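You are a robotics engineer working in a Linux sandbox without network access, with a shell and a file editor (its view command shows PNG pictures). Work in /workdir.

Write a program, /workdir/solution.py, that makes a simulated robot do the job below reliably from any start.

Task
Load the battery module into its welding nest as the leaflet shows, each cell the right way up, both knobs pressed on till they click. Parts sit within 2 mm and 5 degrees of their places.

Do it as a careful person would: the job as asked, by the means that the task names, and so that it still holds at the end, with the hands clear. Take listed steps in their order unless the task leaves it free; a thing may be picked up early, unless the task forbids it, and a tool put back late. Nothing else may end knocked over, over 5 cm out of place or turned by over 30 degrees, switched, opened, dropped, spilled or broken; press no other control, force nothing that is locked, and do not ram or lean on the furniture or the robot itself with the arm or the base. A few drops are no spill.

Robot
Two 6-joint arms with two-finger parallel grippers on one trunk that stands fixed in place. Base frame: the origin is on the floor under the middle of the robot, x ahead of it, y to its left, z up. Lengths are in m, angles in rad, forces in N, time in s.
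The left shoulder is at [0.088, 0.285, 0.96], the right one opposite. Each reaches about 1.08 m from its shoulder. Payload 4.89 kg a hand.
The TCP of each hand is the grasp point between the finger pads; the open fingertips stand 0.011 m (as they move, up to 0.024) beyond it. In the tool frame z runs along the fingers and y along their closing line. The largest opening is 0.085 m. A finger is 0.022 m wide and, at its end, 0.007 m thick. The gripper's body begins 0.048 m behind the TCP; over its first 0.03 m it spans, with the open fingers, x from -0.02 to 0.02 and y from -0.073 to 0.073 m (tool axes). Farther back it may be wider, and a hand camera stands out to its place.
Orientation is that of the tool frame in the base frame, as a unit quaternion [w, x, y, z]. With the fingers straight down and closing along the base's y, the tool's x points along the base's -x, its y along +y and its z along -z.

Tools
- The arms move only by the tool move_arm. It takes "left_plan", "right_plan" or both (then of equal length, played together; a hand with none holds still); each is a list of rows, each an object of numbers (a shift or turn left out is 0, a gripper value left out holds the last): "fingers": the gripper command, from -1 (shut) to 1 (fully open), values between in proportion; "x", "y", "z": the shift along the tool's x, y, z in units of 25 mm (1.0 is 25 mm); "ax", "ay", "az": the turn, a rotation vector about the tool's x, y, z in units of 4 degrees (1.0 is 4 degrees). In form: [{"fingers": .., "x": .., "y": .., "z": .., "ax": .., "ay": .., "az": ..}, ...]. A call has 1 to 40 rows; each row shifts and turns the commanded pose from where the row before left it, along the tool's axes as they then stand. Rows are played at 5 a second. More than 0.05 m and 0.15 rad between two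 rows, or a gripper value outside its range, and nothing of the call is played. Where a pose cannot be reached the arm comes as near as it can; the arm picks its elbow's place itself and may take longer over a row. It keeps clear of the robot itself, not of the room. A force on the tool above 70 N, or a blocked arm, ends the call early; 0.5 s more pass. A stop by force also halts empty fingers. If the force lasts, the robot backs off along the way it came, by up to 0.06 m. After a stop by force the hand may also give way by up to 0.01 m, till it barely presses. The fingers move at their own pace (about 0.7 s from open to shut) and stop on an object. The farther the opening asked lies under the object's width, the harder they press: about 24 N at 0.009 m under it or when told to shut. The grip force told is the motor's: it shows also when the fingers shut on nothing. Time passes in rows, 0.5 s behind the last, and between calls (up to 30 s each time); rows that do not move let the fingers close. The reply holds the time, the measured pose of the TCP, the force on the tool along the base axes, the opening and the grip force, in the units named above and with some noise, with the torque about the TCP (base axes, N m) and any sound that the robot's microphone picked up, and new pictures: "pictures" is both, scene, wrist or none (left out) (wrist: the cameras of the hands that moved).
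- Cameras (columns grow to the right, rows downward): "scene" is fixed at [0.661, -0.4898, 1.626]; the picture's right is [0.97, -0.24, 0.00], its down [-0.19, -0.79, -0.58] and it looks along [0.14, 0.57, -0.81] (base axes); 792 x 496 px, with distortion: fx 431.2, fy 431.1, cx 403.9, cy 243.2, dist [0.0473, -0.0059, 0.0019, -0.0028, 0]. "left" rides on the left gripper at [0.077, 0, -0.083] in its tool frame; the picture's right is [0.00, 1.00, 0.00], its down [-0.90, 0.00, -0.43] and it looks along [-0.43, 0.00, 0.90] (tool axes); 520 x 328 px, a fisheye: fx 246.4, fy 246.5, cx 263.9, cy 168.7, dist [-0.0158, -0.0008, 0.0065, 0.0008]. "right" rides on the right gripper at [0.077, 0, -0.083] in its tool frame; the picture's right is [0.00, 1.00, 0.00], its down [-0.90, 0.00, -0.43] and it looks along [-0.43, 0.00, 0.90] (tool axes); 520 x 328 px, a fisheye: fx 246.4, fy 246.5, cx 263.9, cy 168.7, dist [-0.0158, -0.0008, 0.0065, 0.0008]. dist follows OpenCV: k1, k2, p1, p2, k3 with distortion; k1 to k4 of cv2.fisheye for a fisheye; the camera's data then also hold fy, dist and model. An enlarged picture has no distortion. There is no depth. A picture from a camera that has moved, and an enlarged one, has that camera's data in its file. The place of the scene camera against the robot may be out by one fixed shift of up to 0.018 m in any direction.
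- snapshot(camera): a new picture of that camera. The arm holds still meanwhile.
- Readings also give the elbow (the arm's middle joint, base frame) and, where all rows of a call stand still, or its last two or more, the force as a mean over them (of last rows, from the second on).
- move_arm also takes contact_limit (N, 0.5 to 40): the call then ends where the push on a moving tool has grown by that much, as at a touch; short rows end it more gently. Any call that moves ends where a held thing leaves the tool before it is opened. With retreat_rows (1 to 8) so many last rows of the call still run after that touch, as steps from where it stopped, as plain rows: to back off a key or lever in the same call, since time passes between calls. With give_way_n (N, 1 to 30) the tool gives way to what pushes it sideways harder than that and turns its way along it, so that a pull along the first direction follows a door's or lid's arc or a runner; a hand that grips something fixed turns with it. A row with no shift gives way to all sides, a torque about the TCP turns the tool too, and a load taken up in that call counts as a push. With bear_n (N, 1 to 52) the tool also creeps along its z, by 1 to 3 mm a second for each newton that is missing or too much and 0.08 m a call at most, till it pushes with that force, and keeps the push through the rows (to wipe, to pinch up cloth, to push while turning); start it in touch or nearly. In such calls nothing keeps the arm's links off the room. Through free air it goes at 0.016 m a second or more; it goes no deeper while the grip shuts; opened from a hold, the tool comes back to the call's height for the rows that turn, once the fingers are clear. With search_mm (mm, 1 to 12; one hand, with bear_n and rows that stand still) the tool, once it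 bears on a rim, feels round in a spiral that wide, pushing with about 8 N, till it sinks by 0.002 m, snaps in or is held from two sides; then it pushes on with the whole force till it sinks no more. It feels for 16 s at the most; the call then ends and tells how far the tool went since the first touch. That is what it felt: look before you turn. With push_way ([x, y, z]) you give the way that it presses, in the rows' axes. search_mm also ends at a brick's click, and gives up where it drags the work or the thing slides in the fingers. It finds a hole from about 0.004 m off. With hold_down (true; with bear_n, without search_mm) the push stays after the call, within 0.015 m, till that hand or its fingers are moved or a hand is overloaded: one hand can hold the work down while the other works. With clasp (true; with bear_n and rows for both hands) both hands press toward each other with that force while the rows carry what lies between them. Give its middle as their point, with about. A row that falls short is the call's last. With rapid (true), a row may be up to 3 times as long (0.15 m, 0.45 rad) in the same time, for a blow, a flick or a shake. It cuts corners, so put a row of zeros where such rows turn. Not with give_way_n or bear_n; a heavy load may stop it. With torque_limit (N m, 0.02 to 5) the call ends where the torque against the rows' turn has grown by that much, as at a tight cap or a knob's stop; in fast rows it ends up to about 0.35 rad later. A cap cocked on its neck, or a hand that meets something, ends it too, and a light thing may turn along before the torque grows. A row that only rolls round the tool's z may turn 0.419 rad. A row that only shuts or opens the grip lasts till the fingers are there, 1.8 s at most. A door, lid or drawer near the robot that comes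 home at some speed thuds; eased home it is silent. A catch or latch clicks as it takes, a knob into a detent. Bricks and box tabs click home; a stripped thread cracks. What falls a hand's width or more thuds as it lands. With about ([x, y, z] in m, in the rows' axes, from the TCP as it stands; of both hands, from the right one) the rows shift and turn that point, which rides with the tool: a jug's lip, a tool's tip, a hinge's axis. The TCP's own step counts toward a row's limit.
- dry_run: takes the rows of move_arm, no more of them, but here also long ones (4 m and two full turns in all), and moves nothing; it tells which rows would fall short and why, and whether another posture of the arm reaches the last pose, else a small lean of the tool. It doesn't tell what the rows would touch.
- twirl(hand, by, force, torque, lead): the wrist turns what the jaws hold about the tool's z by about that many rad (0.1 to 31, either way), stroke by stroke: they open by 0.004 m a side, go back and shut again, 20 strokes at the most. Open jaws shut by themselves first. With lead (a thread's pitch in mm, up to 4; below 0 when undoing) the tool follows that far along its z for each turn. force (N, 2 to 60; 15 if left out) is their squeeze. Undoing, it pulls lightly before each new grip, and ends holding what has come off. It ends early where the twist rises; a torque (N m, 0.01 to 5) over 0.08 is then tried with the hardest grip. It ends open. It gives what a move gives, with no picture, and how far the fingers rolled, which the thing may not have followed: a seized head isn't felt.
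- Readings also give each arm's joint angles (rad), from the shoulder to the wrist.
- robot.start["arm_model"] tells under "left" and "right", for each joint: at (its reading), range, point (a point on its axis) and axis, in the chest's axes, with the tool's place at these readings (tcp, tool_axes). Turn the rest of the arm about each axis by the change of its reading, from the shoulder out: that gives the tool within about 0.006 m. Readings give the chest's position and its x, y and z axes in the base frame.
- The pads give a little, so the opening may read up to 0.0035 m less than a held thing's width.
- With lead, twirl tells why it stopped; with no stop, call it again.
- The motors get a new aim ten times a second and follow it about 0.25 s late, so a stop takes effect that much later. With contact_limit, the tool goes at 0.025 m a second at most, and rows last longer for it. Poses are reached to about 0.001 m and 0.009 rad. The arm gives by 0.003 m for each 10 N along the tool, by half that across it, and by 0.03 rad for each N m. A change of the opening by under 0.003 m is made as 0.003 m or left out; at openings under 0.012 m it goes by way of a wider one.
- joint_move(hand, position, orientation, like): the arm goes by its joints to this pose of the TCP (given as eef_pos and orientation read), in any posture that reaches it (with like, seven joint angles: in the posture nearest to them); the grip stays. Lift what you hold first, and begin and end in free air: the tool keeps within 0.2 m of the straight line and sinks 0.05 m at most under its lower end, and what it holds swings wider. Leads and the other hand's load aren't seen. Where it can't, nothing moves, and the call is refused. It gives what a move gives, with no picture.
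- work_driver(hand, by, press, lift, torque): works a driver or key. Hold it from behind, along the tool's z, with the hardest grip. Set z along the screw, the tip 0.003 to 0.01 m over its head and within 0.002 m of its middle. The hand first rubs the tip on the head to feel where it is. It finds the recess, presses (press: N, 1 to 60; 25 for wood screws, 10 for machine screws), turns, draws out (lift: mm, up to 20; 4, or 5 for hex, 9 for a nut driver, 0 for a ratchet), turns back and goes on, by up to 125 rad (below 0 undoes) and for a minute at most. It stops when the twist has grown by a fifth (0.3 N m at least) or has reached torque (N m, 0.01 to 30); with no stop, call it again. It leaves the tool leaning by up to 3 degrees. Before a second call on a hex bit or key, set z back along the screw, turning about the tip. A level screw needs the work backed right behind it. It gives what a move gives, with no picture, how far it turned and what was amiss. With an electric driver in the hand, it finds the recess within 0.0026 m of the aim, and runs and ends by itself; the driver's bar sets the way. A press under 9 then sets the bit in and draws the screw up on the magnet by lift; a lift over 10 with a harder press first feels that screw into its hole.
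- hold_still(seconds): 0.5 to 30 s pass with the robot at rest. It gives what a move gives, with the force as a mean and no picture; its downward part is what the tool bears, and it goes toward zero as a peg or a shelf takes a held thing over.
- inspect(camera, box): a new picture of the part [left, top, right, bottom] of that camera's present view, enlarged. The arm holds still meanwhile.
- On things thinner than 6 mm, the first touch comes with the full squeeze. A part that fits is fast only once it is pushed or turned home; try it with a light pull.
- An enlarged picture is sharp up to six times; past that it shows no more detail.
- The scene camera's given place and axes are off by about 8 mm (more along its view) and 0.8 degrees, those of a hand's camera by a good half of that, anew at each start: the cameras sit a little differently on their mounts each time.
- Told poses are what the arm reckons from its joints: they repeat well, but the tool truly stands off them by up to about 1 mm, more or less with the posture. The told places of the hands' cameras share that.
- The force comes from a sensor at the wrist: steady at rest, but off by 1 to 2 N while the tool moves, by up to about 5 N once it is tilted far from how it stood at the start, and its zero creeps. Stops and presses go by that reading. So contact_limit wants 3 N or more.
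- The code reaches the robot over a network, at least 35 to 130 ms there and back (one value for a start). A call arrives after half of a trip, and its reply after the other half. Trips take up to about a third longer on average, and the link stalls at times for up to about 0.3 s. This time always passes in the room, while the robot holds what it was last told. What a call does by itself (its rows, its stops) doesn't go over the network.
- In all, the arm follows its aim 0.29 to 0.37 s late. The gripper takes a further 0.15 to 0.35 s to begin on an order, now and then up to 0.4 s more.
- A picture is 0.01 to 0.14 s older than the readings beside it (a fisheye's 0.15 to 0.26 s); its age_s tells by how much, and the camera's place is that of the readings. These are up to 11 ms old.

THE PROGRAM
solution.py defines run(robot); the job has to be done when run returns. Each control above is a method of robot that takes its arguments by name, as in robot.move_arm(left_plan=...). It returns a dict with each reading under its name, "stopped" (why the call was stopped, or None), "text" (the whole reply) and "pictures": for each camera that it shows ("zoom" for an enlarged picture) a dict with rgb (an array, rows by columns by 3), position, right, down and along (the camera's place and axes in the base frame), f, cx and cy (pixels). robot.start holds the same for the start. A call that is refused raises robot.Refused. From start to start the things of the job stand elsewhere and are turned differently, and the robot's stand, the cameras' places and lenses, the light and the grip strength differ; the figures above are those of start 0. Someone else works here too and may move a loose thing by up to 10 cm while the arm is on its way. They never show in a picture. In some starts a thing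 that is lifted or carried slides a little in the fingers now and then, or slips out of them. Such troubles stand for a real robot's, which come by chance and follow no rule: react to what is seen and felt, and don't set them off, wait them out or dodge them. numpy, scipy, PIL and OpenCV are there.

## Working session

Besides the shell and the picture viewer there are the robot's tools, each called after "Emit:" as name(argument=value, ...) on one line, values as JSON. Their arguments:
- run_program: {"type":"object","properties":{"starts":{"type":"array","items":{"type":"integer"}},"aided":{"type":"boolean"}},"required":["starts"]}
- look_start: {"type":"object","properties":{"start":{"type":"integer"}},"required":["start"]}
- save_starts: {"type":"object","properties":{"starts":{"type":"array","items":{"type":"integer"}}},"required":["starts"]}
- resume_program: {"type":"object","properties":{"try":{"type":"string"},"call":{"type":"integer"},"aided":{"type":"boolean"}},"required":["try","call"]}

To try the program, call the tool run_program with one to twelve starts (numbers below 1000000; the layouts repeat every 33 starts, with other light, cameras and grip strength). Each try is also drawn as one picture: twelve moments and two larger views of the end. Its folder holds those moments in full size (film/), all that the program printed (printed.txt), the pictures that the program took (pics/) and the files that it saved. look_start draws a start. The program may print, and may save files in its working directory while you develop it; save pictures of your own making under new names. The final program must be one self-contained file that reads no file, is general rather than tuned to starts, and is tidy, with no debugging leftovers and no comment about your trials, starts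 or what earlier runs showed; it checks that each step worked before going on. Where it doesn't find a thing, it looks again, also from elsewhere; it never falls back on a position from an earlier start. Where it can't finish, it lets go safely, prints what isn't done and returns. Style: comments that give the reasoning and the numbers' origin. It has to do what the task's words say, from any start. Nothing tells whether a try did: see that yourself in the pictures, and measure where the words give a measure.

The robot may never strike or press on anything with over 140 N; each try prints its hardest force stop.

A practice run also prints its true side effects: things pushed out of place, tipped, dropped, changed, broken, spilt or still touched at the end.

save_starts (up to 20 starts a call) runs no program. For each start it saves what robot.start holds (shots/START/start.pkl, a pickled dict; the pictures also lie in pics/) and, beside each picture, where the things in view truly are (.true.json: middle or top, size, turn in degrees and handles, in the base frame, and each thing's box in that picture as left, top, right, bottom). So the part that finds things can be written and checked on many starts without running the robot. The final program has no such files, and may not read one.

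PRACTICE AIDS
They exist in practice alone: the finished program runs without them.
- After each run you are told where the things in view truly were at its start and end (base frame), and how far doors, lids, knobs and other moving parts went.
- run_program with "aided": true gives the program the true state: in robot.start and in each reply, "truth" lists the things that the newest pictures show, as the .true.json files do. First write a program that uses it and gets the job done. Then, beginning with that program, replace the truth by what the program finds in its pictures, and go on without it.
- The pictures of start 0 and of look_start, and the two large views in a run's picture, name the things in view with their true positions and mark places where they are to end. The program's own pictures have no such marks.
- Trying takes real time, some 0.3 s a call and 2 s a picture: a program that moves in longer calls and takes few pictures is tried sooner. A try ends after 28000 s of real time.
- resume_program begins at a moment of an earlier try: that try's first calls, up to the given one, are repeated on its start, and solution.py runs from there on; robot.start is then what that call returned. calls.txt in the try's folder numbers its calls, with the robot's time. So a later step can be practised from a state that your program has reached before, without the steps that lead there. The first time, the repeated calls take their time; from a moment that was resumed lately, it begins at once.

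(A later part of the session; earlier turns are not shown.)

```bash
cd /workdir; cat dev/e_finding.py
```

```text
# ----------------------------------------------------------------------------------------------
# Finding things: a colour pattern on a chart of the table proposes places, the edges confirm them.
# ----------------------------------------------------------------------------------------------

GRID = 2 * MM
CHART_X, CHART_Y = np.arange(0.5, 1.22, GRID), np.arange(-0.74, 0.74, GRID)   # as far as the arms reach
CONVINCING = 0.72   # the merit of a fit in plain view; a part that lies another way up than thought gets 0.67 at most


def tints(colours):
    """How surely (0 to 1) each colour is one of the job's. Shares of the sum don't mind shadows."""
    r, g, b = np.moveaxis(colours / (colours.sum(axis=-1, keepdims=True) + 0.1), -1, 0)
    red = ramp(r + b - 2 * g, 0.18, 0.32) * ramp(r - b, 0.1, 0.2)
    blue = ramp(b - r, 0.12, 0.24)
    return {"red": red, "blue": blue, "cell": np.maximum(red, blue), "warm": ramp(r - b, 0.1, 0.22) * (1 - red), "green": ramp(2 * g - r - b, 0.12, 0.28),
            "dark": ramp(colours.max(axis=-1), 0.58, 0.42),
            "black": ramp(colours.max(axis=-1), 0.34, 0.2)}


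def evidence(picture, tint):
    if tint == "hole":   # darker than its surroundings in every direction, unlike an edge or a shadow line
        grey = picture.image.max(axis=2)
        strokes = (cv2.line(np.zeros((23, 23), np.uint8), (x, y), (22 - x, 22 - y), 1) for i in (0, 5, 11, 17) for x, y in ((i, 0), (22, i)))
        filled = np.min([cv2.morphologyEx(grey, cv2.MORPH_CLOSE, stroke) for stroke in strokes], axis=0)
        return ramp(1 - grey / (filled + 0.02), 0.06, 0.25)
    return tints(picture.image)[tint]


def chart(pictures, tint, level, screens=()):
    """A tint at one height over the table (rows y, columns x), and where it was seen at all."""
    x, y = np.meshgrid(np.float32(CHART_X), np.float32(CHART_Y))
    total, weight = np.zeros((2,) + x.shape, np.float32)
    plane = np.array([[GRID, 0, CHART_X[0]], [0, GRID, CHART_Y[0]], [0, 0, level], [0, 0, 1]])
    for p in pictures:
        H = np.array([[p.focal, 0, p.centre[0]], [0, p.focal, p.centre[1]], [0, 0, 1]]) @ (inv(p.T) @ plane)[:3]
        free, shown = (cv2.warpPerspective(image, H, x.shape[::-1], flags=cv2.INTER_LINEAR | cv2.WARP_INVERSE_MAP)
                       for image in (p.free(screens, level), cv2.blur(evidence(p, tint), (3, 3))))
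        slant = ((x - p.eye[0]) ** 2 + (y - p.eye[1]) ** 2) / (p.eye[2] - level) ** 2
        w = free / (0.3 + slant) ** 2   # steep views weigh most
        total += w * shown
        weight += w
    return total / (weight + 1e-3), weight > 0.1


def table_top(pictures):
    """Which of the chart is table, and where its front edge is: the floor around it is dark."""
    floor = chart(pictures, "dark", TABLE)[0]
    columns = (floor[np.abs(CHART_Y) < 0.3].mean(axis=0) > 0.45) & (CHART_X < 0.7)
    front = CHART_X[columns].max(initial=CHART_X[0]) + GRID
    rows = floor[:, (CHART_X > front) & (CHART_X < front + 0.35)].mean(axis=1) > 0.7
    return np.outer(~rows, CHART_X > front), front


def spot(x, y):
    return block(x, y, (-50, 50))


def dot(x, y, radius):
    return drum(x, y, radius, (-50, 50))


def distance(points, solids):
    return np.min([solid.distance(points) for solid in solids] + [np.ones(len(points))], axis=0)


def overlaps(shape, T, solids):
    """Whether the upper half of a thing would lie inside other things (the foot of a cell may: in the tray)."""
    body = shape.solids[0].at(T)
    points = body.grown(-min(3 * MM, body.half.min() / 2)).skin(8 * MM)
    return (distance(points[points[:, 2] >= body.T[2, 3] - 1e-6], solids) < 0).mean() > 0.12


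def genuine(fit, tint, screens):
    """The long parts' outline also fits one another and the table's edge: the mask has to show its holes, the others their colour."""
    picture = fit.sets[0].picture
    if fit.shape is MASK:
        return abs(unit(picture.eye - fit.T[:3, 3]) @ fit.T[:3, 2]) > 0.25
    corners = apply(fit.T @ fit.shape.solids[0].T, np.array(list(itertools.product((-82, -72, 72, 82), (-18, 18), [0]))) * MM)
    shown = tints(picture.colours(corners))[tint][picture.visible(corners, screens)]
    return shown.sum() >= 0.4 * len(shown)


def confirm(shape, guess, pictures, spread, screens, tries=4):
    """The better fit of those in the two pictures that show the place best."""
    points = apply(guess, shape.edges[:, :3])
    merit = np.array([p.visible(points, screens).mean() ** 2 / np.linalg.norm(p.eye - guess[:3, 3]) for p in pictures])
    return max((search(shape, guess, [pictures[i]], spread, 5.5 * MM, screens, tries)
                for i in np.argsort(-merit)[:2] if merit[i] >= 0.3 * merit.max()), key=lambda f: f.merit)


class Pattern:
    """How a resting thing looks from above: spots of a tint at some height, with a rim that lacks the tint."""

    def __init__(self, shape, tint, level, spots, turns, rests=(np.eye(4),), spread=(4, 1, 0.3, 4), tries=4, least=0.4):
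        self.shape, self.tint, self.level, self.spots, self.least = shape, tint, level * MM, spots, least
        self.turns, self.rests, self.spread, self.tries = np.asarray(turns) * DEG, rests, spread, tries
        self.size = int(max(np.linalg.norm(s.T[:2, 3]) + np.linalg.norm(s.half[:2]) for s in spots) / GRID) + 4

    def template(self, yaw):
        x, y = np.meshgrid(*[np.arange(-self.size, self.size + 1) * GRID] * 2)
        points = apply(spin(EZ, -yaw), np.c_[x.ravel(), y.ravel(), 0 * x.ravel()])
        d = distance(points, self.spots).reshape(x.shape) / GRID
        on = np.clip(0.5 - d, 0, 1)
        rim = np.clip(3.5 - d, 0, 1) - on
        return np.float32(on / on.sum() - rim / rim.sum())

    def proposals(self, pictures, screens, area, ground):
        """Poses on a ground of this height where the pattern shows, the clearest first."""
        shown, seen = chart(pictures, self.tint, ground + self.level, screens)
        # What is wider than 80 mm both ways is the floor or other furniture, not a part.
        wide = cv2.morphologyEx(np.maximum(shown, ~seen), cv2.MORPH_OPEN, np.ones((41, 41), np.uint8))
        shown = np.maximum(shown - wide, 0) * area
        scores = np.array([cv2.filter2D(shown, -1, self.template(a), borderType=cv2.BORDER_CONSTANT) for a in self.turns])
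        best, which = scores.max(axis=0), scores.argmax(axis=0)
        while best.max() > 0.15:
            row, column = np.unravel_index(best.argmax(), best.shape)
            yield flat(CHART_X[column], CHART_Y[row], ground, self.turns[which[row, column]])
            cv2.circle(best, (int(column), int(row)), self.size // 2 + 1, 0, -1)

    def find(self, pictures, known, wanted, area, ground=TABLE):
        """The best fits, up to so many, that overlap neither each other nor the known solids."""
        found, fits = [], []
        for guess in itertools.islice(self.proposals(pictures, known, area, ground), wanted + 5):
            fits += [confirm(self.shape, guess @ rest, pictures, doubt(*self.spread, rest[2, :3]), known, self.tries)
                     for rest in self.rests]
            found, taken = [], list(known)
            for fit in sorted(fits, key=lambda f: -f.merit):
                if (len(found) < wanted and fit.score > 0.55 and fit.merit > self.least and not overlaps(self.shape, fit.T, taken)
                        and (self.shape not in LONG_PARTS or genuine(fit, self.tint, known))):
                    found.append(fit)
                    taken += self.shape.at(fit.T)
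            if sum(f.merit > CONVINCING for f in found) == wanted:
                break
        return found


def rests(shape, tilt, ways=1):
    """Poses of a tipped thing that faces so many ways."""
    return [spin(EZ, 2 * np.pi * i / ways) @ tipped(shape, tilt) for i in range(ways)]


def long_part(shape, tint, level, spots, tilts, heights=(0, 10), spread=(7, 6, 8, 4), tries=10):
    """A long part lies on the table, on the 10 mm rails, or aslant on both. Unless that is plain to see, it may have tumbled."""
    upright = [shift(z=height * MM) for height in heights]
    tumbled = [rest for tilt in tilts for rest in rests(shape, tilt, 1 if tilt == 180 else 2)]
    return [Pattern(shape, tint, level, spots, HALF_TURN, upright, spread, tries, CONVINCING),
            Pattern(shape, tint, level, spots, HALF_TURN, upright + tumbled, (7, 6, 8, 4), tries)]


HALF_TURN, QUARTER_TURN, FACING_ROBOT = np.arange(-180, 0, 4), np.arange(0, 90, 6), np.arange(-130, -49, 2)
LONG_PART, SQUARE, HALF_SQUARE = [spot((-92, 92), (-28, 28))], [spot((-24, 24), (-24, 24))], [spot((-11, 11), (-24, 24))]
# Large things come first: what they cover is no longer taken for something small of the same colour.
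# The later patterns of a kind, for one that has fallen, are tried only while one is missing.
PATTERNS = [
    Pattern(NEST, "red", 15, [spot((x - 10, x + 10), (-7, 7)) for x in COLUMNS[::2]], FACING_ROBOT,
            [shift(0, 39 * MM, NEST_THICKNESS)]),
    Pattern(LEAFLET, "red", 18, [spot((x - 7, x + 7), (-5, 5)) for x in (-37.4, 0, 37.4)], FACING_ROBOT,
            [shift(-100 * MM, -8 * MM, 3 * MM) @ spin(EX, 60.5 * DEG)], (5, 3, 2, 3)),
    *long_part(PLATE, "green", 12, LONG_PART, [22]),
    *long_part(UPPER, "warm", 20, LONG_PART, [22, 90]),
    *long_part(LOWER, "dark", 24, LONG_PART, [22, 90, 116, 180], tries=16),
    *long_part(MASK, "hole", 20, [dot(x, y, 4) for x, y in POCKETS + [(x, 0) for x in POSTS]], [22, 180], [0], (5, 4, 3, 5)),
    Pattern(MASK, "hole", 26, [dot(x, 0.6 * y, 4) for x, y in POCKETS], HALF_TURN, rests(MASK, 55, 2), (7, 4, 5, 4), 16),
    Pattern(MASK, "warm", 18, [dot(x, y, 7) for x, y in POCKETS], HALF_TURN, rests(MASK, 55, 2) + rests(MASK, 180), (7, 6, 8, 4), 10),
    Pattern(CELL, "red", 67, [dot(0, 0, 11)], [0], spread=(5, 1, 1, 1)),
    Pattern(CELL, "cell", 11, [spot((-35, 35), (-10.5, 10.5))], HALF_TURN, rests(CELL, 90, 2), (5, 6, 10, 4), 10),
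    Pattern(CELL, "red", 67, [dot(0, 0, 11)], [0], spread=(5, 2, 3, 1), tries=10),
    Pattern(CELL, "blue", 67, [dot(0, 0, 11)], [0], rests(CELL, 180), (5, 2, 3, 1), 10),
    Pattern(BRIDGE, "warm", 2, SQUARE, QUARTER_TURN),
    Pattern(BRIDGE, "warm", 11, SQUARE, QUARTER_TURN, rests(BRIDGE, 180) + rests(BRIDGE, 153, 4), (4, 2, 4, 5)),
    Pattern(TERMINAL, "warm", 2, HALF_SQUARE, HALF_TURN, rests(TERMINAL, 0, 2)),
    Pattern(TERMINAL, "warm", 7, HALF_SQUARE, HALF_TURN, rests(TERMINAL, -152, 2) + rests(TERMINAL, 90, 2), (5, 2, 4, 5)),
    Pattern(KNOB, "black", 14, [dot(0, 0, 11.5)], [0], spread=(5, 1, 1, 1)),
    Pattern(KNOB, "black", 11, [dot(0, 0, 12.5)], [0], rests(KNOB, 90, 8), (4, 1, 2, 12)),
]
# The tray and the rails are screwed down with the nest, so they are looked for beside it.
BESIDE_NEST = {TRAY: flat(-0.275, 0.02, -NEST_THICKNESS), RAILS: flat(0.27, -0.005, -NEST_THICKNESS, np.pi / 2)}
NUMBERS = {CELL: 10, BRIDGE: 2, KNOB: 2}   # of all else there is one
SURE = 0.12   # the least margin for which way round a thing lies; clear views give 0.2 and more


def clarity(shape, T, pictures, screens):
    """How clearly the pictures show the shape's faint edges (walls, ridge) where this pose puts them."""
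    edges = shape.edges[shape.edges[:, 15] == 3]
    points, across = apply(T, edges[:, :3]), edges[:, 6:9] @ T[:3, :3].T
    contrasts = []
    for picture in pictures:
        seen = picture.visible(points, screens)
        if seen.mean() > 0.5:
            u = picture.pixels(points[seen])
            normal = unit(picture.pixels(points[seen] + 1e-4 * across[seen]) - u)
            profile = picture.sample(u[:, None] + np.linspace(-2, 2, 5)[None, :, None] * normal[:, None])
            change = np.linalg.norm(profile.max(axis=1) - profile.min(axis=1), axis=1)
            contrasts.append(np.median(change / profile.sum(axis=2).mean(axis=1)))
    return np.mean(contrasts) if contrasts else 0.0


def overhang(shape, T, pictures, screens):
    """Whether copper shows (+) or not (-) where this pose has the terminal's tab stand out past its foot."""
    foot, tab = shape.at(T)
    points = Solid(tab.T, np.maximum(tab.half - 1.5 * MM, 0)).skin(2 * MM)
    total = 0.0
    for picture in pictures:
        beyond = picture.eye + 1.5 * (points - picture.eye)
        seen = picture.visible(points, screens) & ~foot.grown(np.array([1.2, 1.2, 0]) * MM).hides(picture.eye, beyond)
        if seen.any():
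            total += (tints(picture.colours(points[seen]))["warm"] - 0.5).sum() / len(points)
    return total


def bore(shape, T, pictures, screens):
    """Whether a dark hole shows (+) or not (-) where this pose has the knob's bore."""
    hole, rim = (apply(T, np.c_[circle(0, 0, radius * MM)[0], np.zeros(20)]) for radius in (2.5, 7))
    shades = [np.median(p.colours(hole)) / np.median(p.colours(rim)) for p in pictures
              if unit(T[:3, 3] - p.eye) @ T[:3, 2] > 0.35 and p.visible(rim, screens).all()]
    return 0.6 - np.mean(shades) if shades else 0.0   # the bore is a tenth as bright as its rim


def which_way(fit, pictures, screens):
    """The fit's pose or its twin, and by what margin the pictures prefer it."""
    shape, picture = fit.shape, fit.sets[0].picture
    # A fallen bar shows that by its tilt, and a tumbled frame is looked at again once it is upright.
    if shape.twin is None or shape is not KNOB and tilt_of(fit.T) > (20 if shape in BARS else 60) * DEG:
        return fit.T, np.inf
    poses = [fit.T, Fit(shape, fit.T @ shape.twin, [picture], doubt(2, 0.3, 0.3, 2), 2 * MM, screens).T]
    scores = [{TERMINAL: overhang, KNOB: bore}.get(shape, clarity)(shape, T, pictures, screens) for T in poses]
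    return poses[np.argmax(scores)], abs(scores[0] - scores[1])


def fits_at_rest(shape, T, picture, screens):
    """Fits for all the ways in which a small thing can rest where the picture shows the pose T."""
    eye, middle = picture.eye, shape.middle(T)
    column = np.linspace(np.r_[middle[:2], TABLE], middle, 60)
    ground = column[distance(column, screens) < 0, 2].max(initial=TABLE)
    for tilt in RESTS[shape]:
        for yaw in range(0, 360 // (1 if tilt % 180 else len(shape.turns)), 30):
            rest = flat(0, 0, ground, yaw * DEG) @ tipped(shape, tilt)
            x, y, _ = eye + (middle - eye) * (shape.middle(rest)[2] - eye[2]) / (middle[2] - eye[2])
            yield Fit(shape, shift(x, y) @ rest, [picture], doubt(5, 2, 2, 15, rest[2, :3]), 8 * MM, screens)


class Thing:
    def __init__(self, shape, T, state):
        self.shape, self.T = shape, T
        self.state = state   # fixed, loose, held or placed
        self.safe = False   # known to be within reach when its turn comes
        self.certainty = np.inf   # how clearly it was seen which way round it lies

    @property
    def solids(self):
        return self.shape.at(self.T)

    @property
    def spread(self):
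        """How far off a close look may find it. A thing that stands level on the table has its height from that."""
        level = abs(self.T[2, 2]) > np.cos((0.5 if self.shape in LONG_PARTS else 3.5) * DEG)
        return doubt(4, 0.7, 0.3, 4) if level and self.shape.skin(self.T, 1)[:, 2].min() < TABLE + 3 * MM else doubt(4, 3, 3, 3)

    def matches(self, T, place, angle):
        """Whether the outline at T is this thing's, whichever way round it lies."""
        twins = [np.eye(4)] if self.shape.twin is None else [np.eye(4), self.shape.twin]
        steps = [offset(self.T @ turned @ twin, T) for turned in self.shape.turns for twin in twins]
        return any(np.linalg.norm(step[:3]) < place and np.linalg.norm(step[3:]) < angle for step in steps)


def locate(thing, picture, screens):
    """The best fit near where a thing was last seen. A small thing that has fallen may rest another way than it seemed to."""
    shape = thing.shape
    fit = search(shape, thing.T, [picture], thing.spread, 5.5 * MM, screens)
    if fit.score < 0.75 and shape is UPPER:   # upside down, on its walls, it looks much the same but lies 4 mm higher
        fit = max(fit, search(shape, raised(thing.T, 4 * MM), [picture], doubt(4, 2, 1, 3), 5.5 * MM, screens), key=lambda f: f.merit)
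    if fit.score < 0.9 and shape in RESTS:
        other = max(fits_at_rest(shape, thing.T, picture, screens), key=lambda f: f.merit)
        fit = other if other.score > 0.6 and other.merit > fit.merit + 0.1 else fit
    for tilt, turned in itertools.product(RESTS.get(shape, ())[1:], shape.turns):
        rest = tipped(shape, tilt)
        ground = fit.T @ turned @ inv(rest)
        if tilt_of(ground) < 9 * DEG and ground[2, 3] < TABLE + 4 * MM:   # the table tells its height better than the picture
            guess = flat(*shape.middle(fit.T)[:2], TABLE, yaw_of(ground)) @ rest
            flush = Fit(shape, guess, [picture], doubt(4, 0.5, 0.3, 4, rest[2, :3]), 4 * MM, screens)
            return flush if flush.score > fit.score - 0.12 else fit
    return fit


class Bench:
    """All that is known to be on the table."""

    def __init__(self):
        self.things, self.front = [], CHART_X[0]

    def of(self, shape, *states):
        return [t for t in self.things if t.shape is shape and (not states or t.state in states)]

    @property
    def nest(self):
        return self.of(NEST)[0].T

    @property
    def loose(self):
        return [t for t in self.things if t.state == "loose"]

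    def on_nest(self, thing):
        """Whether a thing lies where the module is built."""
        return block((-100, 100), (-36, 36), (-2, 200)).at(self.nest).distance(thing.shape.skin(thing.T)).min() < 0

    def by_nest(self, thing):
        """Whether a thing is so near that the stack may be in the hand's way."""
        return NEST.solids[0].at(self.nest).distance(thing.shape.skin(thing.T)).min() < 0.14

    def solids(self, *but):
        return [solid for t in self.things if t.state != "held" and t not in but for solid in t.solids]

    def stack(self):
        """The nest with the long parts that are in it, as one shape."""
        stack = Shape("stack")
        for t in self.of(NEST) + [t for t in self.things if t.state == "placed" and t.shape in LONG_PARTS]:
            stack.include(t.shape, (inv(self.nest) @ t.T)[2, 3])
        return stack

    def missing(self, shape):
        return NUMBERS.get(shape, 1) - len(self.of(shape))

    @property
    def incomplete(self):
        return any(self.missing(pattern.shape) for pattern in PATTERNS)

    def take_stock(self, pictures):
        """Finds all loose things anew, and the fixtures that aren't known yet."""
        table, self.front = table_top(pictures)
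        before, self.things = self.loose, [t for t in self.things if t.state != "loose"]
        for pattern in PATTERNS:
            if pattern.shape is CELL and self.of(NEST):   # the long parts that cover the rails are known by now
                self.find_beside_nest(pictures)
            self.find(pattern, pictures, table, TABLE)
        if self.of(NEST):
            on_nest = np.hypot(CHART_X - self.nest[0, 3], (CHART_Y[:, None] - self.nest[1, 3]) / 2) < 0.07
            # What has fallen may lie on the nest, tray and flat parts, or on the lower frame, cells or mask in the nest.
            for ground, area in ((16, table), (39, on_nest), (89, on_nest), (110, on_nest)):
                for pattern in PATTERNS[2:]:
                    self.find(pattern, pictures, area, TABLE + ground * MM)
        for thing in self.loose:
            self.settle(thing, pictures)
            for old in before:   # of a thing that hasn't moved, it may be known already which way round it lies
                if old.certainty > thing.certainty and old.shape is thing.shape and old.matches(thing.T, 6 * MM, 6 * DEG):
                    thing.T, thing.certainty = old.T, old.certainty

    def settle(self, thing, pictures):
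        """A long part with nothing under it lies flat on the table, which one view alone hardly shows."""
        level, others = flat(*thing.T[:2, 3], TABLE, yaw_of(thing.T)), self.solids(thing)
        if thing.shape in LONG_PARTS and tilt_of(thing.T) < 10 * DEG and distance(thing.shape.skin(level), others).min() > -MM:
            free, flush = (confirm(thing.shape, T, pictures, spread, others, 0)
                           for T, spread in ((thing.T, thing.spread), (level, doubt(4, 0.7, 0.2, 3))))
            sunk = thing.shape.skin(free.T, 1)[:, 2].min() < TABLE - 2.5 * MM
            if flush.score > (0.55 if sunk else free.score - 0.12):
                thing.T = flush.T

    def find(self, pattern, pictures, area, ground):
        shape, known = pattern.shape, self.solids()
        for fit in pattern.find(pictures, known, self.missing(shape), area, ground) if self.missing(shape) else ():
            if distance(shape.skin(fit.T), [nest.solids[0] for nest in self.of(NEST)]).min() < -4 * MM:
                continue   # it can't be inside the nest's plate, so it stands on it and is found at that height
            thing = Thing(shape, fit.T, "fixed" if shape in (NEST, LEAFLET) else "loose")
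            thing.T, thing.certainty = which_way(fit, pictures, known)
            self.things.append(thing)
            note("found", shape.name, where(thing.T), "score %.2f merit %.2f sure %.2f" % (fit.score, fit.merit, thing.certainty))   # DEV

    def find_beside_nest(self, pictures):
        for shape, place in BESIDE_NEST.items():
            if self.missing(shape):
                fit = confirm(shape, self.nest @ place, pictures, doubt(4, 0.5, 0.1, 1), self.solids())
                if fit.score > 0.4:
                    self.things.append(Thing(shape, fit.T, "fixed"))
                    note("found", shape.name, where(fit.T), "score %.2f merit %.2f" % (fit.score, fit.merit))   # DEV
```

```bash
cd /workdir; cat dev/f_arm.py dev/g_plan.py
```

```text
# ----------------------------------------------------------------------------------------------
# One arm: moving, gripping and looking.
# ----------------------------------------------------------------------------------------------

class Mishap(Exception):
    """A step didn't go as planned; the job takes a new look and tries again."""


class Impasse(Exception):
    """No way is left to go on."""


WIDE_OPEN = 85 * MM
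# Where the hand's camera is said to sit. The true place is measured at the start (Arm.calibrate).
CAMERA = pose((0.077, 0, -0.083), np.c_[EY, (-0.903, 0, -0.4297), (-0.4297, 0, 0.903)])


def straight(A, B, step=0.04):
    """Poses from A (left out) to B, at most so far apart and within a row's turn."""
    d = offset(A, B)
    n = int(max(np.linalg.norm(d[:3]) / step, np.linalg.norm(d[3:]) / 0.13)) + 1
    return [nudge(A, d * (i + 1) / n) for i in range(n)]


class Arm:
    def __init__(self, robot, name):
        self.robot, self.name = robot, name
        self.model = Kinematics(robot.start["arm_model"][name], robot.start["chest position"])
        self.side = 1 if name == "left" else -1
        view = robot.start["pictures"][name]
        self.focal, self.centre, self.size = view["f"], np.array([view["cx"], view["cy"]]), view["rgb"].shape[1::-1]
        self.home = shift(0.52, 0.45 * self.side, 1.08) @ pointing_down(np.pi)   # out of the other arm's way
        self.mount, self.white = CAMERA, None
        self.nest = None   # the nest's pose as this arm last saw it; the arms differ by a millimetre or two
        self.load = self.grip = None   # the thing in the hand, and how it is held
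        self.heard = ""
        self.read(robot.start)

    def read(self, reply):
        w, x, y, z = reply[self.name + "_orientation"]
        self.T = pose(reply[self.name + "_eef_pos"], Rotation.from_quat([x, y, z, w]).as_matrix())
        self.wrench = np.r_[reply[self.name + "_contact_force"], reply[self.name + "_wrist_torque"]]
        self.width = reply[self.name + "_grip_width"]
        self.heard += " ".join(line for line in reply["text"].splitlines() if line.startswith("heard"))
        self.reply = reply   # DEV

    @property
    def joints(self):
        return self.model.joints(self.T, slack=0.5)

    def play(self, poses, opening=None, rests=1, **limits):
        """Moves through the poses, one a row. Returns why it stopped early, or None."""
        # Counting from the measured pose makes up for the 0.7 mm by which friction leaves the joints short.
        steps = [offset(A, B) / np.repeat([0.025, 4 * DEG], 3) for A, B in zip([self.T] + poses, poses)]
        rows = [dict(zip(("x", "y", "z", "ax", "ay", "az"), step.tolist())) for step in steps]
        self.aim = poses[-1] if poses else self.T   # DEV
        rows += [{} for _ in range(rests)]   # the arm catches up in one; over more, the force is averaged
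        if opening is not None:
            rows[0]["fingers"] = float(np.clip(2 * opening / WIDE_OPEN - 1, -1, 1))
        for part in np.array_split(np.arange(len(rows)), -(-len(rows) // 40)):
            reply = self.robot.move_arm(**{self.name + "_plan": [rows[i] for i in part]}, **limits)
            self.read(reply)
            note_move(self, len(part), limits)   # DEV
            if self.load and ("left the tool" in (reply["stopped"] or "") or opening is None and not self.grip.holds(self.width)):
                lost, self.load = self.load, None
                lost.state = "loose"
                raise Mishap(f"the {lost.shape.name} slipped out of the fingers")
            if reply["stopped"]:
                return reply["stopped"]
        return None

    def move(self, poses, opening=None):
        """A move that should meet nothing."""
        stopped = self.play(poses, opening)
        if stopped:
            raise Mishap(stopped)

    def feel(self, poses, force, rests=1):
        """A slow move that ends at a touch. Returns whether it did."""
        return bool(self.play(poses, rests=rests, contact_limit=force))

    def fingers(self, opening):
        self.play([], opening)

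    def look(self, points):
        """An enlarged picture of the part of the view that holds these points."""
        X = apply(inv(self.T @ self.mount), points)
        u = self.centre + self.focal * unit(X[:, :2]) * np.arctan2(np.hypot(X[:, 0], X[:, 1]), X[:, 2])[:, None]
        # Beyond 200 px from the middle the fisheye darkens; a box under 90 px shows no more detail.
        low, high = np.maximum(self.centre - 200, 0), np.minimum(self.centre + 200, self.size)
        a, b = np.clip(u.min(axis=0) - 6, low, high), np.clip(u.max(axis=0) + 6, low, high)
        half = np.minimum(max((b - a).max() / 2, 45), (high - low) / 2)
        middle = np.clip((a + b) / 2, low + half, high - half)
        reply = self.robot.inspect(camera=self.name, box=[int(v) for v in np.r_[middle - half, middle + half]])
        hand = finger_solids(self.width) + linkage_solids(self.width) + PALM
        screens = [solid.at(self.T).grown(1.2 * MM) for solid in hand]
        picture = Picture(reply["pictures"]["zoom"], self.T, self.mount, screens, self.white)
        note_picture(self, picture, reply)   # DEV
        return picture

    def look_at_fingers(self):
        picture = self.look(apply(self.T, [(x, y, z) for x in (-0.012, 0.012) for y in (-0.052, 0.052) for z in (-0.03, 0.016)]))
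        picture.tool, picture.mount, picture.screens = np.eye(4), CAMERA, []
        return picture

    def calibrate(self, pictures):
        """The camera's true place on the hand, from where it sees the open pads. It may be 15 mm out and more."""
        pads, spread = make_pads(self.width), doubt(8, 8, 1.5, 1.5)
        starts = [CAMERA @ shift(x * MM, y * MM, z * MM) @ inv(CAMERA) @ PADS_AXES
                  for x in range(-16, 17, 4) for y in range(-15, 16, 6) for z in range(-24, 25, 8)]
        fit = max((Fit(pads, PADS_AXES, pictures, spread, start=start) for start in starts), key=lambda f: f.score)
        note_fit("pads", fit, PADS_AXES)   # DEV
        if fit.score < 0.65:
            raise Mishap(f"the {self.name} camera doesn't show the fingers clearly")
        self.mount = PADS_AXES @ inv(fit.T) @ CAMERA
        return pads, PADS_AXES, doubt(0.1, 0.1, 0.1, 0.1), pictures


# ----------------------------------------------------------------------------------------------
# Planning: how to grip a thing, how the arm stands for it, and which way it travels.
# ----------------------------------------------------------------------------------------------

HOVER = TABLE + 0.088   # hand and load travel at least this high: 18 mm over a standing cell
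OVER_POSTS = TABLE + NEST_THICKNESS + POST_HEIGHT + 0.016
LINK_RADIUS = 0.07


class Grip:
    """How the hand sits on a part: G is the tool's pose in the part's axes."""

    def __init__(self, G, width, play, cost=0.0):
        self.G, self.width, self.cost = G, width, cost
        # Orders under 12 mm go by way of a wider opening, which there may be no room for.
        self.opening, self.release = (max(width + extra, 12.5 * MM) for extra in (2 * play, 6.5 * MM))

    def holds(self, opening):
        """Whether shut fingers have the part between them; the pads give by up to 3.5 mm."""
        return max(self.width - 4.5 * MM, self.width / 2) < opening < self.width + 1.5 * MM

    def slipped(self, G):
        return Grip(G, self.width, (self.opening - self.width) / 2)


def grip_from_above(x, y, low, heading, pitch, width, play, cost=0.0, axes=np.eye(4)):
    """The pads meet over (x, y), with the fingertips' lowest corner at the height low (mm, degrees)."""
    G = pointing_down(heading * DEG, pitch * DEG)
    sine, cosine = abs(np.sin(pitch * DEG)), np.cos(pitch * DEG)
    tip = np.r_[(x, y) + 6 * G[:2, 2], low + max(8 * sine, 11 * sine - 3 * cosine)] * MM
    G[:3, 3] = tip - fingertip(width * MM) * G[:3, 2]
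    return Grip(axes @ G, width * MM, play * MM, cost + (pitch / 25) ** 2)


PITCHES = (0, 10, -10, 20, -20, 30, -30, 40, -37)   # leaning the hand adds reach, and lifts the camera over a post
FINE_PITCHES = range(-35, 41, 5)   # behind the nest, the reach and the stack leave only a few degrees


def grips_across(lows, headings=(0,)):
    """A long part is held across its 56 mm, as near its middle as posts and neighbours allow."""
    return [grip_from_above(x, 0, low, heading, pitch, 56, play, (x / 35) ** 2 + extra + (play < 6))
            for x in range(-50, 51, 10) for low, extra in lows for heading in headings for pitch in PITCHES
            for play in (6, 3.5)]


def grips_upside_down(shape, low):
    """Off the middle, which is left to the other hand."""
    return [grip_from_above(x, 0, low, heading, pitch, 56, play, play < 6, inv(tipped(shape, 180)))
            for x in (-34, 34) for heading in (0, 180) for pitch in PITCHES for play in (6, 3.5)]


def grips_on_end(length, depth, diameter, axes=np.eye(4)):
    return [grip_from_above(0, 0, length - depth, 0, pitch, diameter, play, play < 6, axes)
            for pitch in PITCHES for play in (6, 3.5)]


GRIPS = {
    # On the rails the fingers can reach past the plate's 4 mm; on the table they must stop short.
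    PLATE: grips_across([(-2.5, 0), (0.9, 0.6), (1.8, 2)]),
    LOWER: grips_across([(4, 0), (10, 1)]) + grips_upside_down(LOWER, 39),
    UPPER: grips_across([(1.5, 0), (4, 1)], (0, 180)) + grips_upside_down(UPPER, 3),
    MASK: grips_across([(8, 0), (13, 1)]) + grips_upside_down(MASK, 0.9),
    # A cell is held by its last 13 mm: then it is 6 mm into its pocket with the fingers above its neighbours.
    CELL: grips_on_end(70, 13, 21) + grips_on_end(70, 13, 21, tipped(CELL, 180)),
    KNOB: grips_on_end(22.5, 18, 22) + grips_on_end(22.5, 12, 22),
    BRIDGE: [grip_from_above(0, y, 4, 90, pitch, 8, 5, abs(y) / 10) for y in (0, -10, 10) for pitch in FINE_PITCHES]
    + [grip_from_above(0, 0, 5.5, 0, pitch, 48, 4, 2) for pitch in FINE_PITCHES],
    # The tab will stand 12 mm from a post, so the fingers take it near one end.
    TERMINAL: [grip_from_above(10.5, side * y, 4, heading, pitch, 2, 5, (y - 10) / 3)
               for y in (11, 13, 15, 17) for side in (-1, 1) for heading in (90, -90) for pitch in PITCHES]
    + [grip_from_above(7, 0, 4.7, heading, pitch, 28, 4, 0.5) for heading in (0, 180) for pitch in FINE_PITCHES],
}


def grips_to_roll(shape, tilts, width, alongs=(0,)):
    """For a thing that lies tipped: a hand that leans one way to take it and the other way to leave it rolls it upright."""
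    return [grip_from_above(x, 0, low, heading, pitch, width, play, extra + (play < 6) - 0.9 * (pitch / 25) ** 2, inv(tipped(shape, tilt)))
            for tilt in tilts for x in alongs for heading in (0, 180) for pitch in (0, 20, -20, 35, -35, 45, -45, 53, 60)
            for low, extra in ((2, 0), (5, 1)) for play in (6, 3.5)]


def grips_to_shift(shape, tilt, width):
    """At right angles to those: they only take it to where there is room."""
    return [grip_from_above(0, 0, 3.5, heading, pitch, width, 4, 2, inv(tipped(shape, tilt)))
            for heading in (90, -90) for pitch in PITCHES]


# These serve only to take a thing to a better spot on the table.
SPARE_GRIPS = {
    LOWER: [grip_from_above(80, 0, 33, heading, pitch, 19, 7, 3) for heading in range(0, 360, 20) for pitch in PITCHES + (50,)],
    CELL: grips_to_roll(CELL, [90], 21, (0, 15, -15)) + grips_to_shift(CELL, 90, 70),
    KNOB: grips_to_roll(KNOB, [90, 180], 22) + grips_to_shift(KNOB, 90, 22.5),
    BRIDGE: grips_to_roll(BRIDGE, [153, 180], 48) + grips_to_shift(BRIDGE, 180, 48),
    TERMINAL: grips_to_roll(TERMINAL, [90, -152], 48) + grips_to_shift(TERMINAL, 90, 2),
}


@functools.lru_cache
def hand_points(opening_mm):
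    """Points on the hand, each with the distance it should keep; the less exact the model, the larger."""
    opening = opening_mm * MM
    groups = ((finger_solids(opening), 4, 0.7), (linkage_solids(opening) + PALM, 8, 2), (HOUSINGS, 12, 6))
    skins = [np.vstack([solid.skin(spacing * MM) for solid in solids]) for solids, spacing, _ in groups]
    return np.vstack(skins), np.concatenate([np.full(len(s), g[2] * MM) for s, g in zip(skins, groups)])


def link_points(arm, q):
    """Middles of balls that hold the forearm and the wrist."""
    elbow, first, second, third, tool = arm.model.links(q)
    return np.vstack([np.linspace(elbow, first, 6), second, third, third + 0.05 * tool[:3, 2]])


def body_solids(arm, T, q, opening):
    balls = [Solid(pose(p), (LINK_RADIUS,) * 3, True) for p in link_points(arm, q)]
    return balls + [solid.at(T) for solid in finger_solids(opening) + linkage_solids(opening) + PALM + HOUSINGS]


def room(points, margins, solids, enough=0.015):
    """The least distance, beyond their margins, from the points to the solids."""
    low, high = (points - margins[:, None]).min(axis=0) - enough, (points + margins[:, None]).max(axis=0) + enough
    least = enough
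    for solid in solids:
        reach = np.abs(solid.T[:3, :3]) @ solid.half
        if (solid.T[:3, 3] + reach > low).all() and (solid.T[:3, 3] - reach < high).all():
            least = min(least, (solid.distance(points) - margins).min())
    return least


def link_room(arm, q, solids):
    links = link_points(arm, q)
    return min(room(links, np.full(len(links), LINK_RADIUS), solids), links[:, 2].min() - LINK_RADIUS - TABLE - 0.015)


def hand_room(arm, T, q, opening, solids):
    points, margins = hand_points(round(opening / MM))
    points = apply(T, points)
    if (points[:, 2] - margins).min() < TABLE:
        return -1.0
    return min(room(points, margins, solids), link_room(arm, q, solids))


def strain(q, near):
    """How awkward a posture is: a stretched elbow, a wrist near its ends, a long way from the posture near."""
    return (2 * ramp(q[2], 0.8, 0.42) + ramp(abs(q[5]), 2.5, 2.95) + ramp(abs(q[4] - np.pi / 2), 0.9, 1.3)
            + 0.12 * np.abs(q - near).sum())


def postures(arm, shape, grip, T, near, steepest=1.0):
    """The ways in which the arm can have this grip on a part at T: (cost, pose of the part, joints), best first."""
    poses = (T @ turned for turned in shape.turns)
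    found = [(P, arm.model.joints(P @ grip.G)) for P in poses if P[2, :3] @ grip.G[:3, 2] <= steepest]
    return sorted(((strain(q, near), P, q) for P, q in found if q is not None), key=lambda item: item[0])


class Stance:
    """A hand at a part that rests at T. It comes and goes along up, and lets go gap above the part's rest."""

    def __init__(self, arm, grip, T, cost, gap, up, rise):
        self.arm, self.grip, self.T, self.cost, self.gap, self.up, self.rise = arm, grip, T, cost, gap, up, rise

    def tool(self, height=0.0):
        return pose(self.up * height) @ self.T @ self.grip.G

    def height(self):
        """How far above the part's rest the hand stands now."""
        return (self.arm.T - self.tool())[:3, 3] @ self.up


def stance(arm, shape, grip, T, solids, opening, gaps=(0.0,), clear=HOVER, limit=np.inf):
    """The best stance for a grip, from which the part can rise to the height clear; None if none is below limit."""
    best, depth = None, clear - shape.skin(T, 1)[:, 2].min()
    for cost, P, q in postures(arm, shape, grip, T, arm.joints, steepest=-0.45):
        if cost >= limit:
            break
        closing = (P @ grip.G)[:3, 1]
        up = unit(EZ - closing[2] * closing)   # along the pads, so that they slide past the part
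        if abs(closing[2]) > 0.5 or arm.model.joints(pose(up * depth / up[2]) @ P @ grip.G) is None:
            continue
        for gap in gaps:
            tool = pose(up * gap) @ P @ grip.G
            free = hand_room(arm, tool, q, opening, solids)
            if free > 0 and hand_room(arm, tool, q, grip.width, []) > 0:
                total = cost + 1.5 * max(1 - free / 0.006, 0) ** 2 + gap / 0.012 + 4 * abs(closing[2])
                if total < limit:
                    best, limit = Stance(arm, grip, P, total, gap, up, depth / up[2]), total
                break
    return best


def eased(step, solids):
    """A stance planned anew after a close look: rather than be given up, it may lose 1 mm of its margins."""
    return step(solids) or step([solid.grown(-MM) for solid in solids])


def cheapest(arm, grips, *steps, limit=np.inf):
    """The grip that is cheapest over all the steps, which give stances: (cost, stances), or None."""
    best = None
    for grip in sorted(grips, key=lambda g: g.cost):
        cost, stances = grip.cost, []
        for step in steps:
            found = step(arm, grip, limit - cost) if cost < limit else None
            if not found:
                break
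            cost, stances = cost + found.cost, stances + [found]
        else:
            best, limit = (cost, stances), cost
    return best


def sweep(arm, A, B):
    """Poses from A to B with all joints turning evenly, or None if one is out of reach."""
    a, b = arm.model.joints(A, slack=0.5), arm.model.joints(B, slack=0.05)
    if a is None or b is None:
        return None
    for n in itertools.count(1):
        poses = [arm.model.forward(a + (b - a) * i / n) for i in range(n + 1)]
        steps = np.array([offset(P, Q) for P, Q in zip(poses, poses[1:])])
        if np.linalg.norm(steps[:, :3], axis=1).max() < 0.045 and np.linalg.norm(steps[:, 3:], axis=1).max() < 0.14:
            return poses[1:-1] + [B]


def route(arm, goal, solids):
    """Poses that take hand and load to the goal clear of everything: directly, else higher or nearer the robot."""
    points, margins = hand_points(round(arm.width / MM))
    if arm.load:
        skin = arm.load.shape.skin(inv(arm.grip.G))
        points, margins = np.vstack([points, skin]), np.r_[margins, np.zeros(len(skin))]
    lowest = lambda T: apply(T, points)[:, 2].min()

    def free(T):
        q = arm.model.joints(T, slack=0.15)
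        if q is None:
            return -1.0
        return min(room(apply(T, points), margins, solids), link_room(arm, q, solids), lowest(T) - HOVER + 0.02)

    start = arm.T
    for back, height in itertools.product((0, 0.08, 0.2), (0, 0.89, 0.96, 1.05)):
        A, B = (shift(-back, 0, max(height - lowest(T), 0)) @ T for T in (start, goal))
        across = sweep(arm, A, B)
        if across is None:
            continue
        # The arm lags by 0.3 s and cuts corners, hence 12 mm of room and a pause at each corner.
        out, in_ = ([] if apart(P, Q) < MM else straight(P, Q) for P, Q in ((start, A), (B, goal)))
        between = [nudge(P, offset(P, Q) / 2) for P, Q in zip([A] + across, across)]
        if (all(free(T) > 0.012 for T in across[:-1] + between)
                and all(free(T) > min(0.012, free(end) - 2 * MM) for leg, end in ((out, start), (in_, goal)) for T in leg)):
            return out + out[-1:] + across + across[-1:] * bool(in_) + in_
    return None


def viewpoint(target, distance, heading, pitch):
    """The tool's pose from which its camera sees the target 13 degrees above the middle, clear of the fingers."""
    T = pointing_down(heading, pitch)
    camera = T @ CAMERA @ spin(EX, 13 * DEG)
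    return pose(target - distance * camera[:3, 2] - camera[:3, 3]) @ T


def viewpoints(arm, target, distance, headings, pitches, solids):
    """Those of the viewpoints that the arm can take."""
    for heading, pitch in itertools.product(headings, pitches):
        T = viewpoint(target, distance, heading, pitch * DEG)
        q = arm.model.joints(T)
        if q is not None and hand_room(arm, T, q, WIDE_OPEN, solids) > 0.014:
            yield T


def around(target, radius):
    return np.asarray(target) + radius * np.vstack([np.eye(3)[:2], -np.eye(3)[:2]])


def meeting(giver, taker, shape, held, wanted, solids):
    """Stances for handing a part over in the air, as low over the table as the wrists allow; or None."""
    end = np.sign(wanted.G[2, 2]) * giver.side   # the part's z lies roughly across the robot
    spins = (0,) if shape.turns is ANY_WAY else range(0, 360 // len(shape.turns), 20)
    homes = {arm: arm.model.joints(arm.home) for arm in (giver, taker)}
    for z in (0.93, 0.98, 1.03, 1.1):
        options = []
        for azimuth, rise, y, roll in itertools.product(range(-45, 46, 15), range(-45, 46, 15), (0, 0.1, -0.1), spins):
            T = (shift(0.72, y, z) @ spin(EZ, azimuth * DEG) @ spin(EX, (rise - 90 * end) * DEG) @ spin(EZ, roll * DEG)
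                 @ inv(shape.solids[0].T))
            ways = [[way for way in postures(arm, shape, grip, T, homes[arm])[:4]
                     if link_points(arm, way[2])[:, 2].min() > HOVER + LINK_RADIUS] for arm, grip in ((giver, held), (taker, wanted))]
            options += [(a[0] + b[0], a, b) for a, b in itertools.product(*ways)]
        for cost, (_, A, qa), (_, B, qb) in sorted(options, key=lambda option: option[0])[:40]:
            # Each hand comes and goes along its own fingers.
            give, take = (Stance(arm, grip, P, cost, 0.0, -(P @ grip.G)[:3, 2], 0.045)
                          for arm, grip, P in ((giver, held, A), (taker, wanted, B)))
            others = {give: [], take: body_solids(giver, give.tool(), qa, held.width)}
            if cost < 3.5 and all(s.arm.model.joints(s.tool(s.rise)) is not None
                                  and hand_room(s.arm, s.tool(s.rise), q, s.grip.opening, solids) > 0.014
                                  and hand_room(s.arm, s.tool(), q, s.grip.opening, solids + others[s]) > 0.002
                                  for s, q in ((give, qa), (take, qb))):
                return give, take
    return None
```

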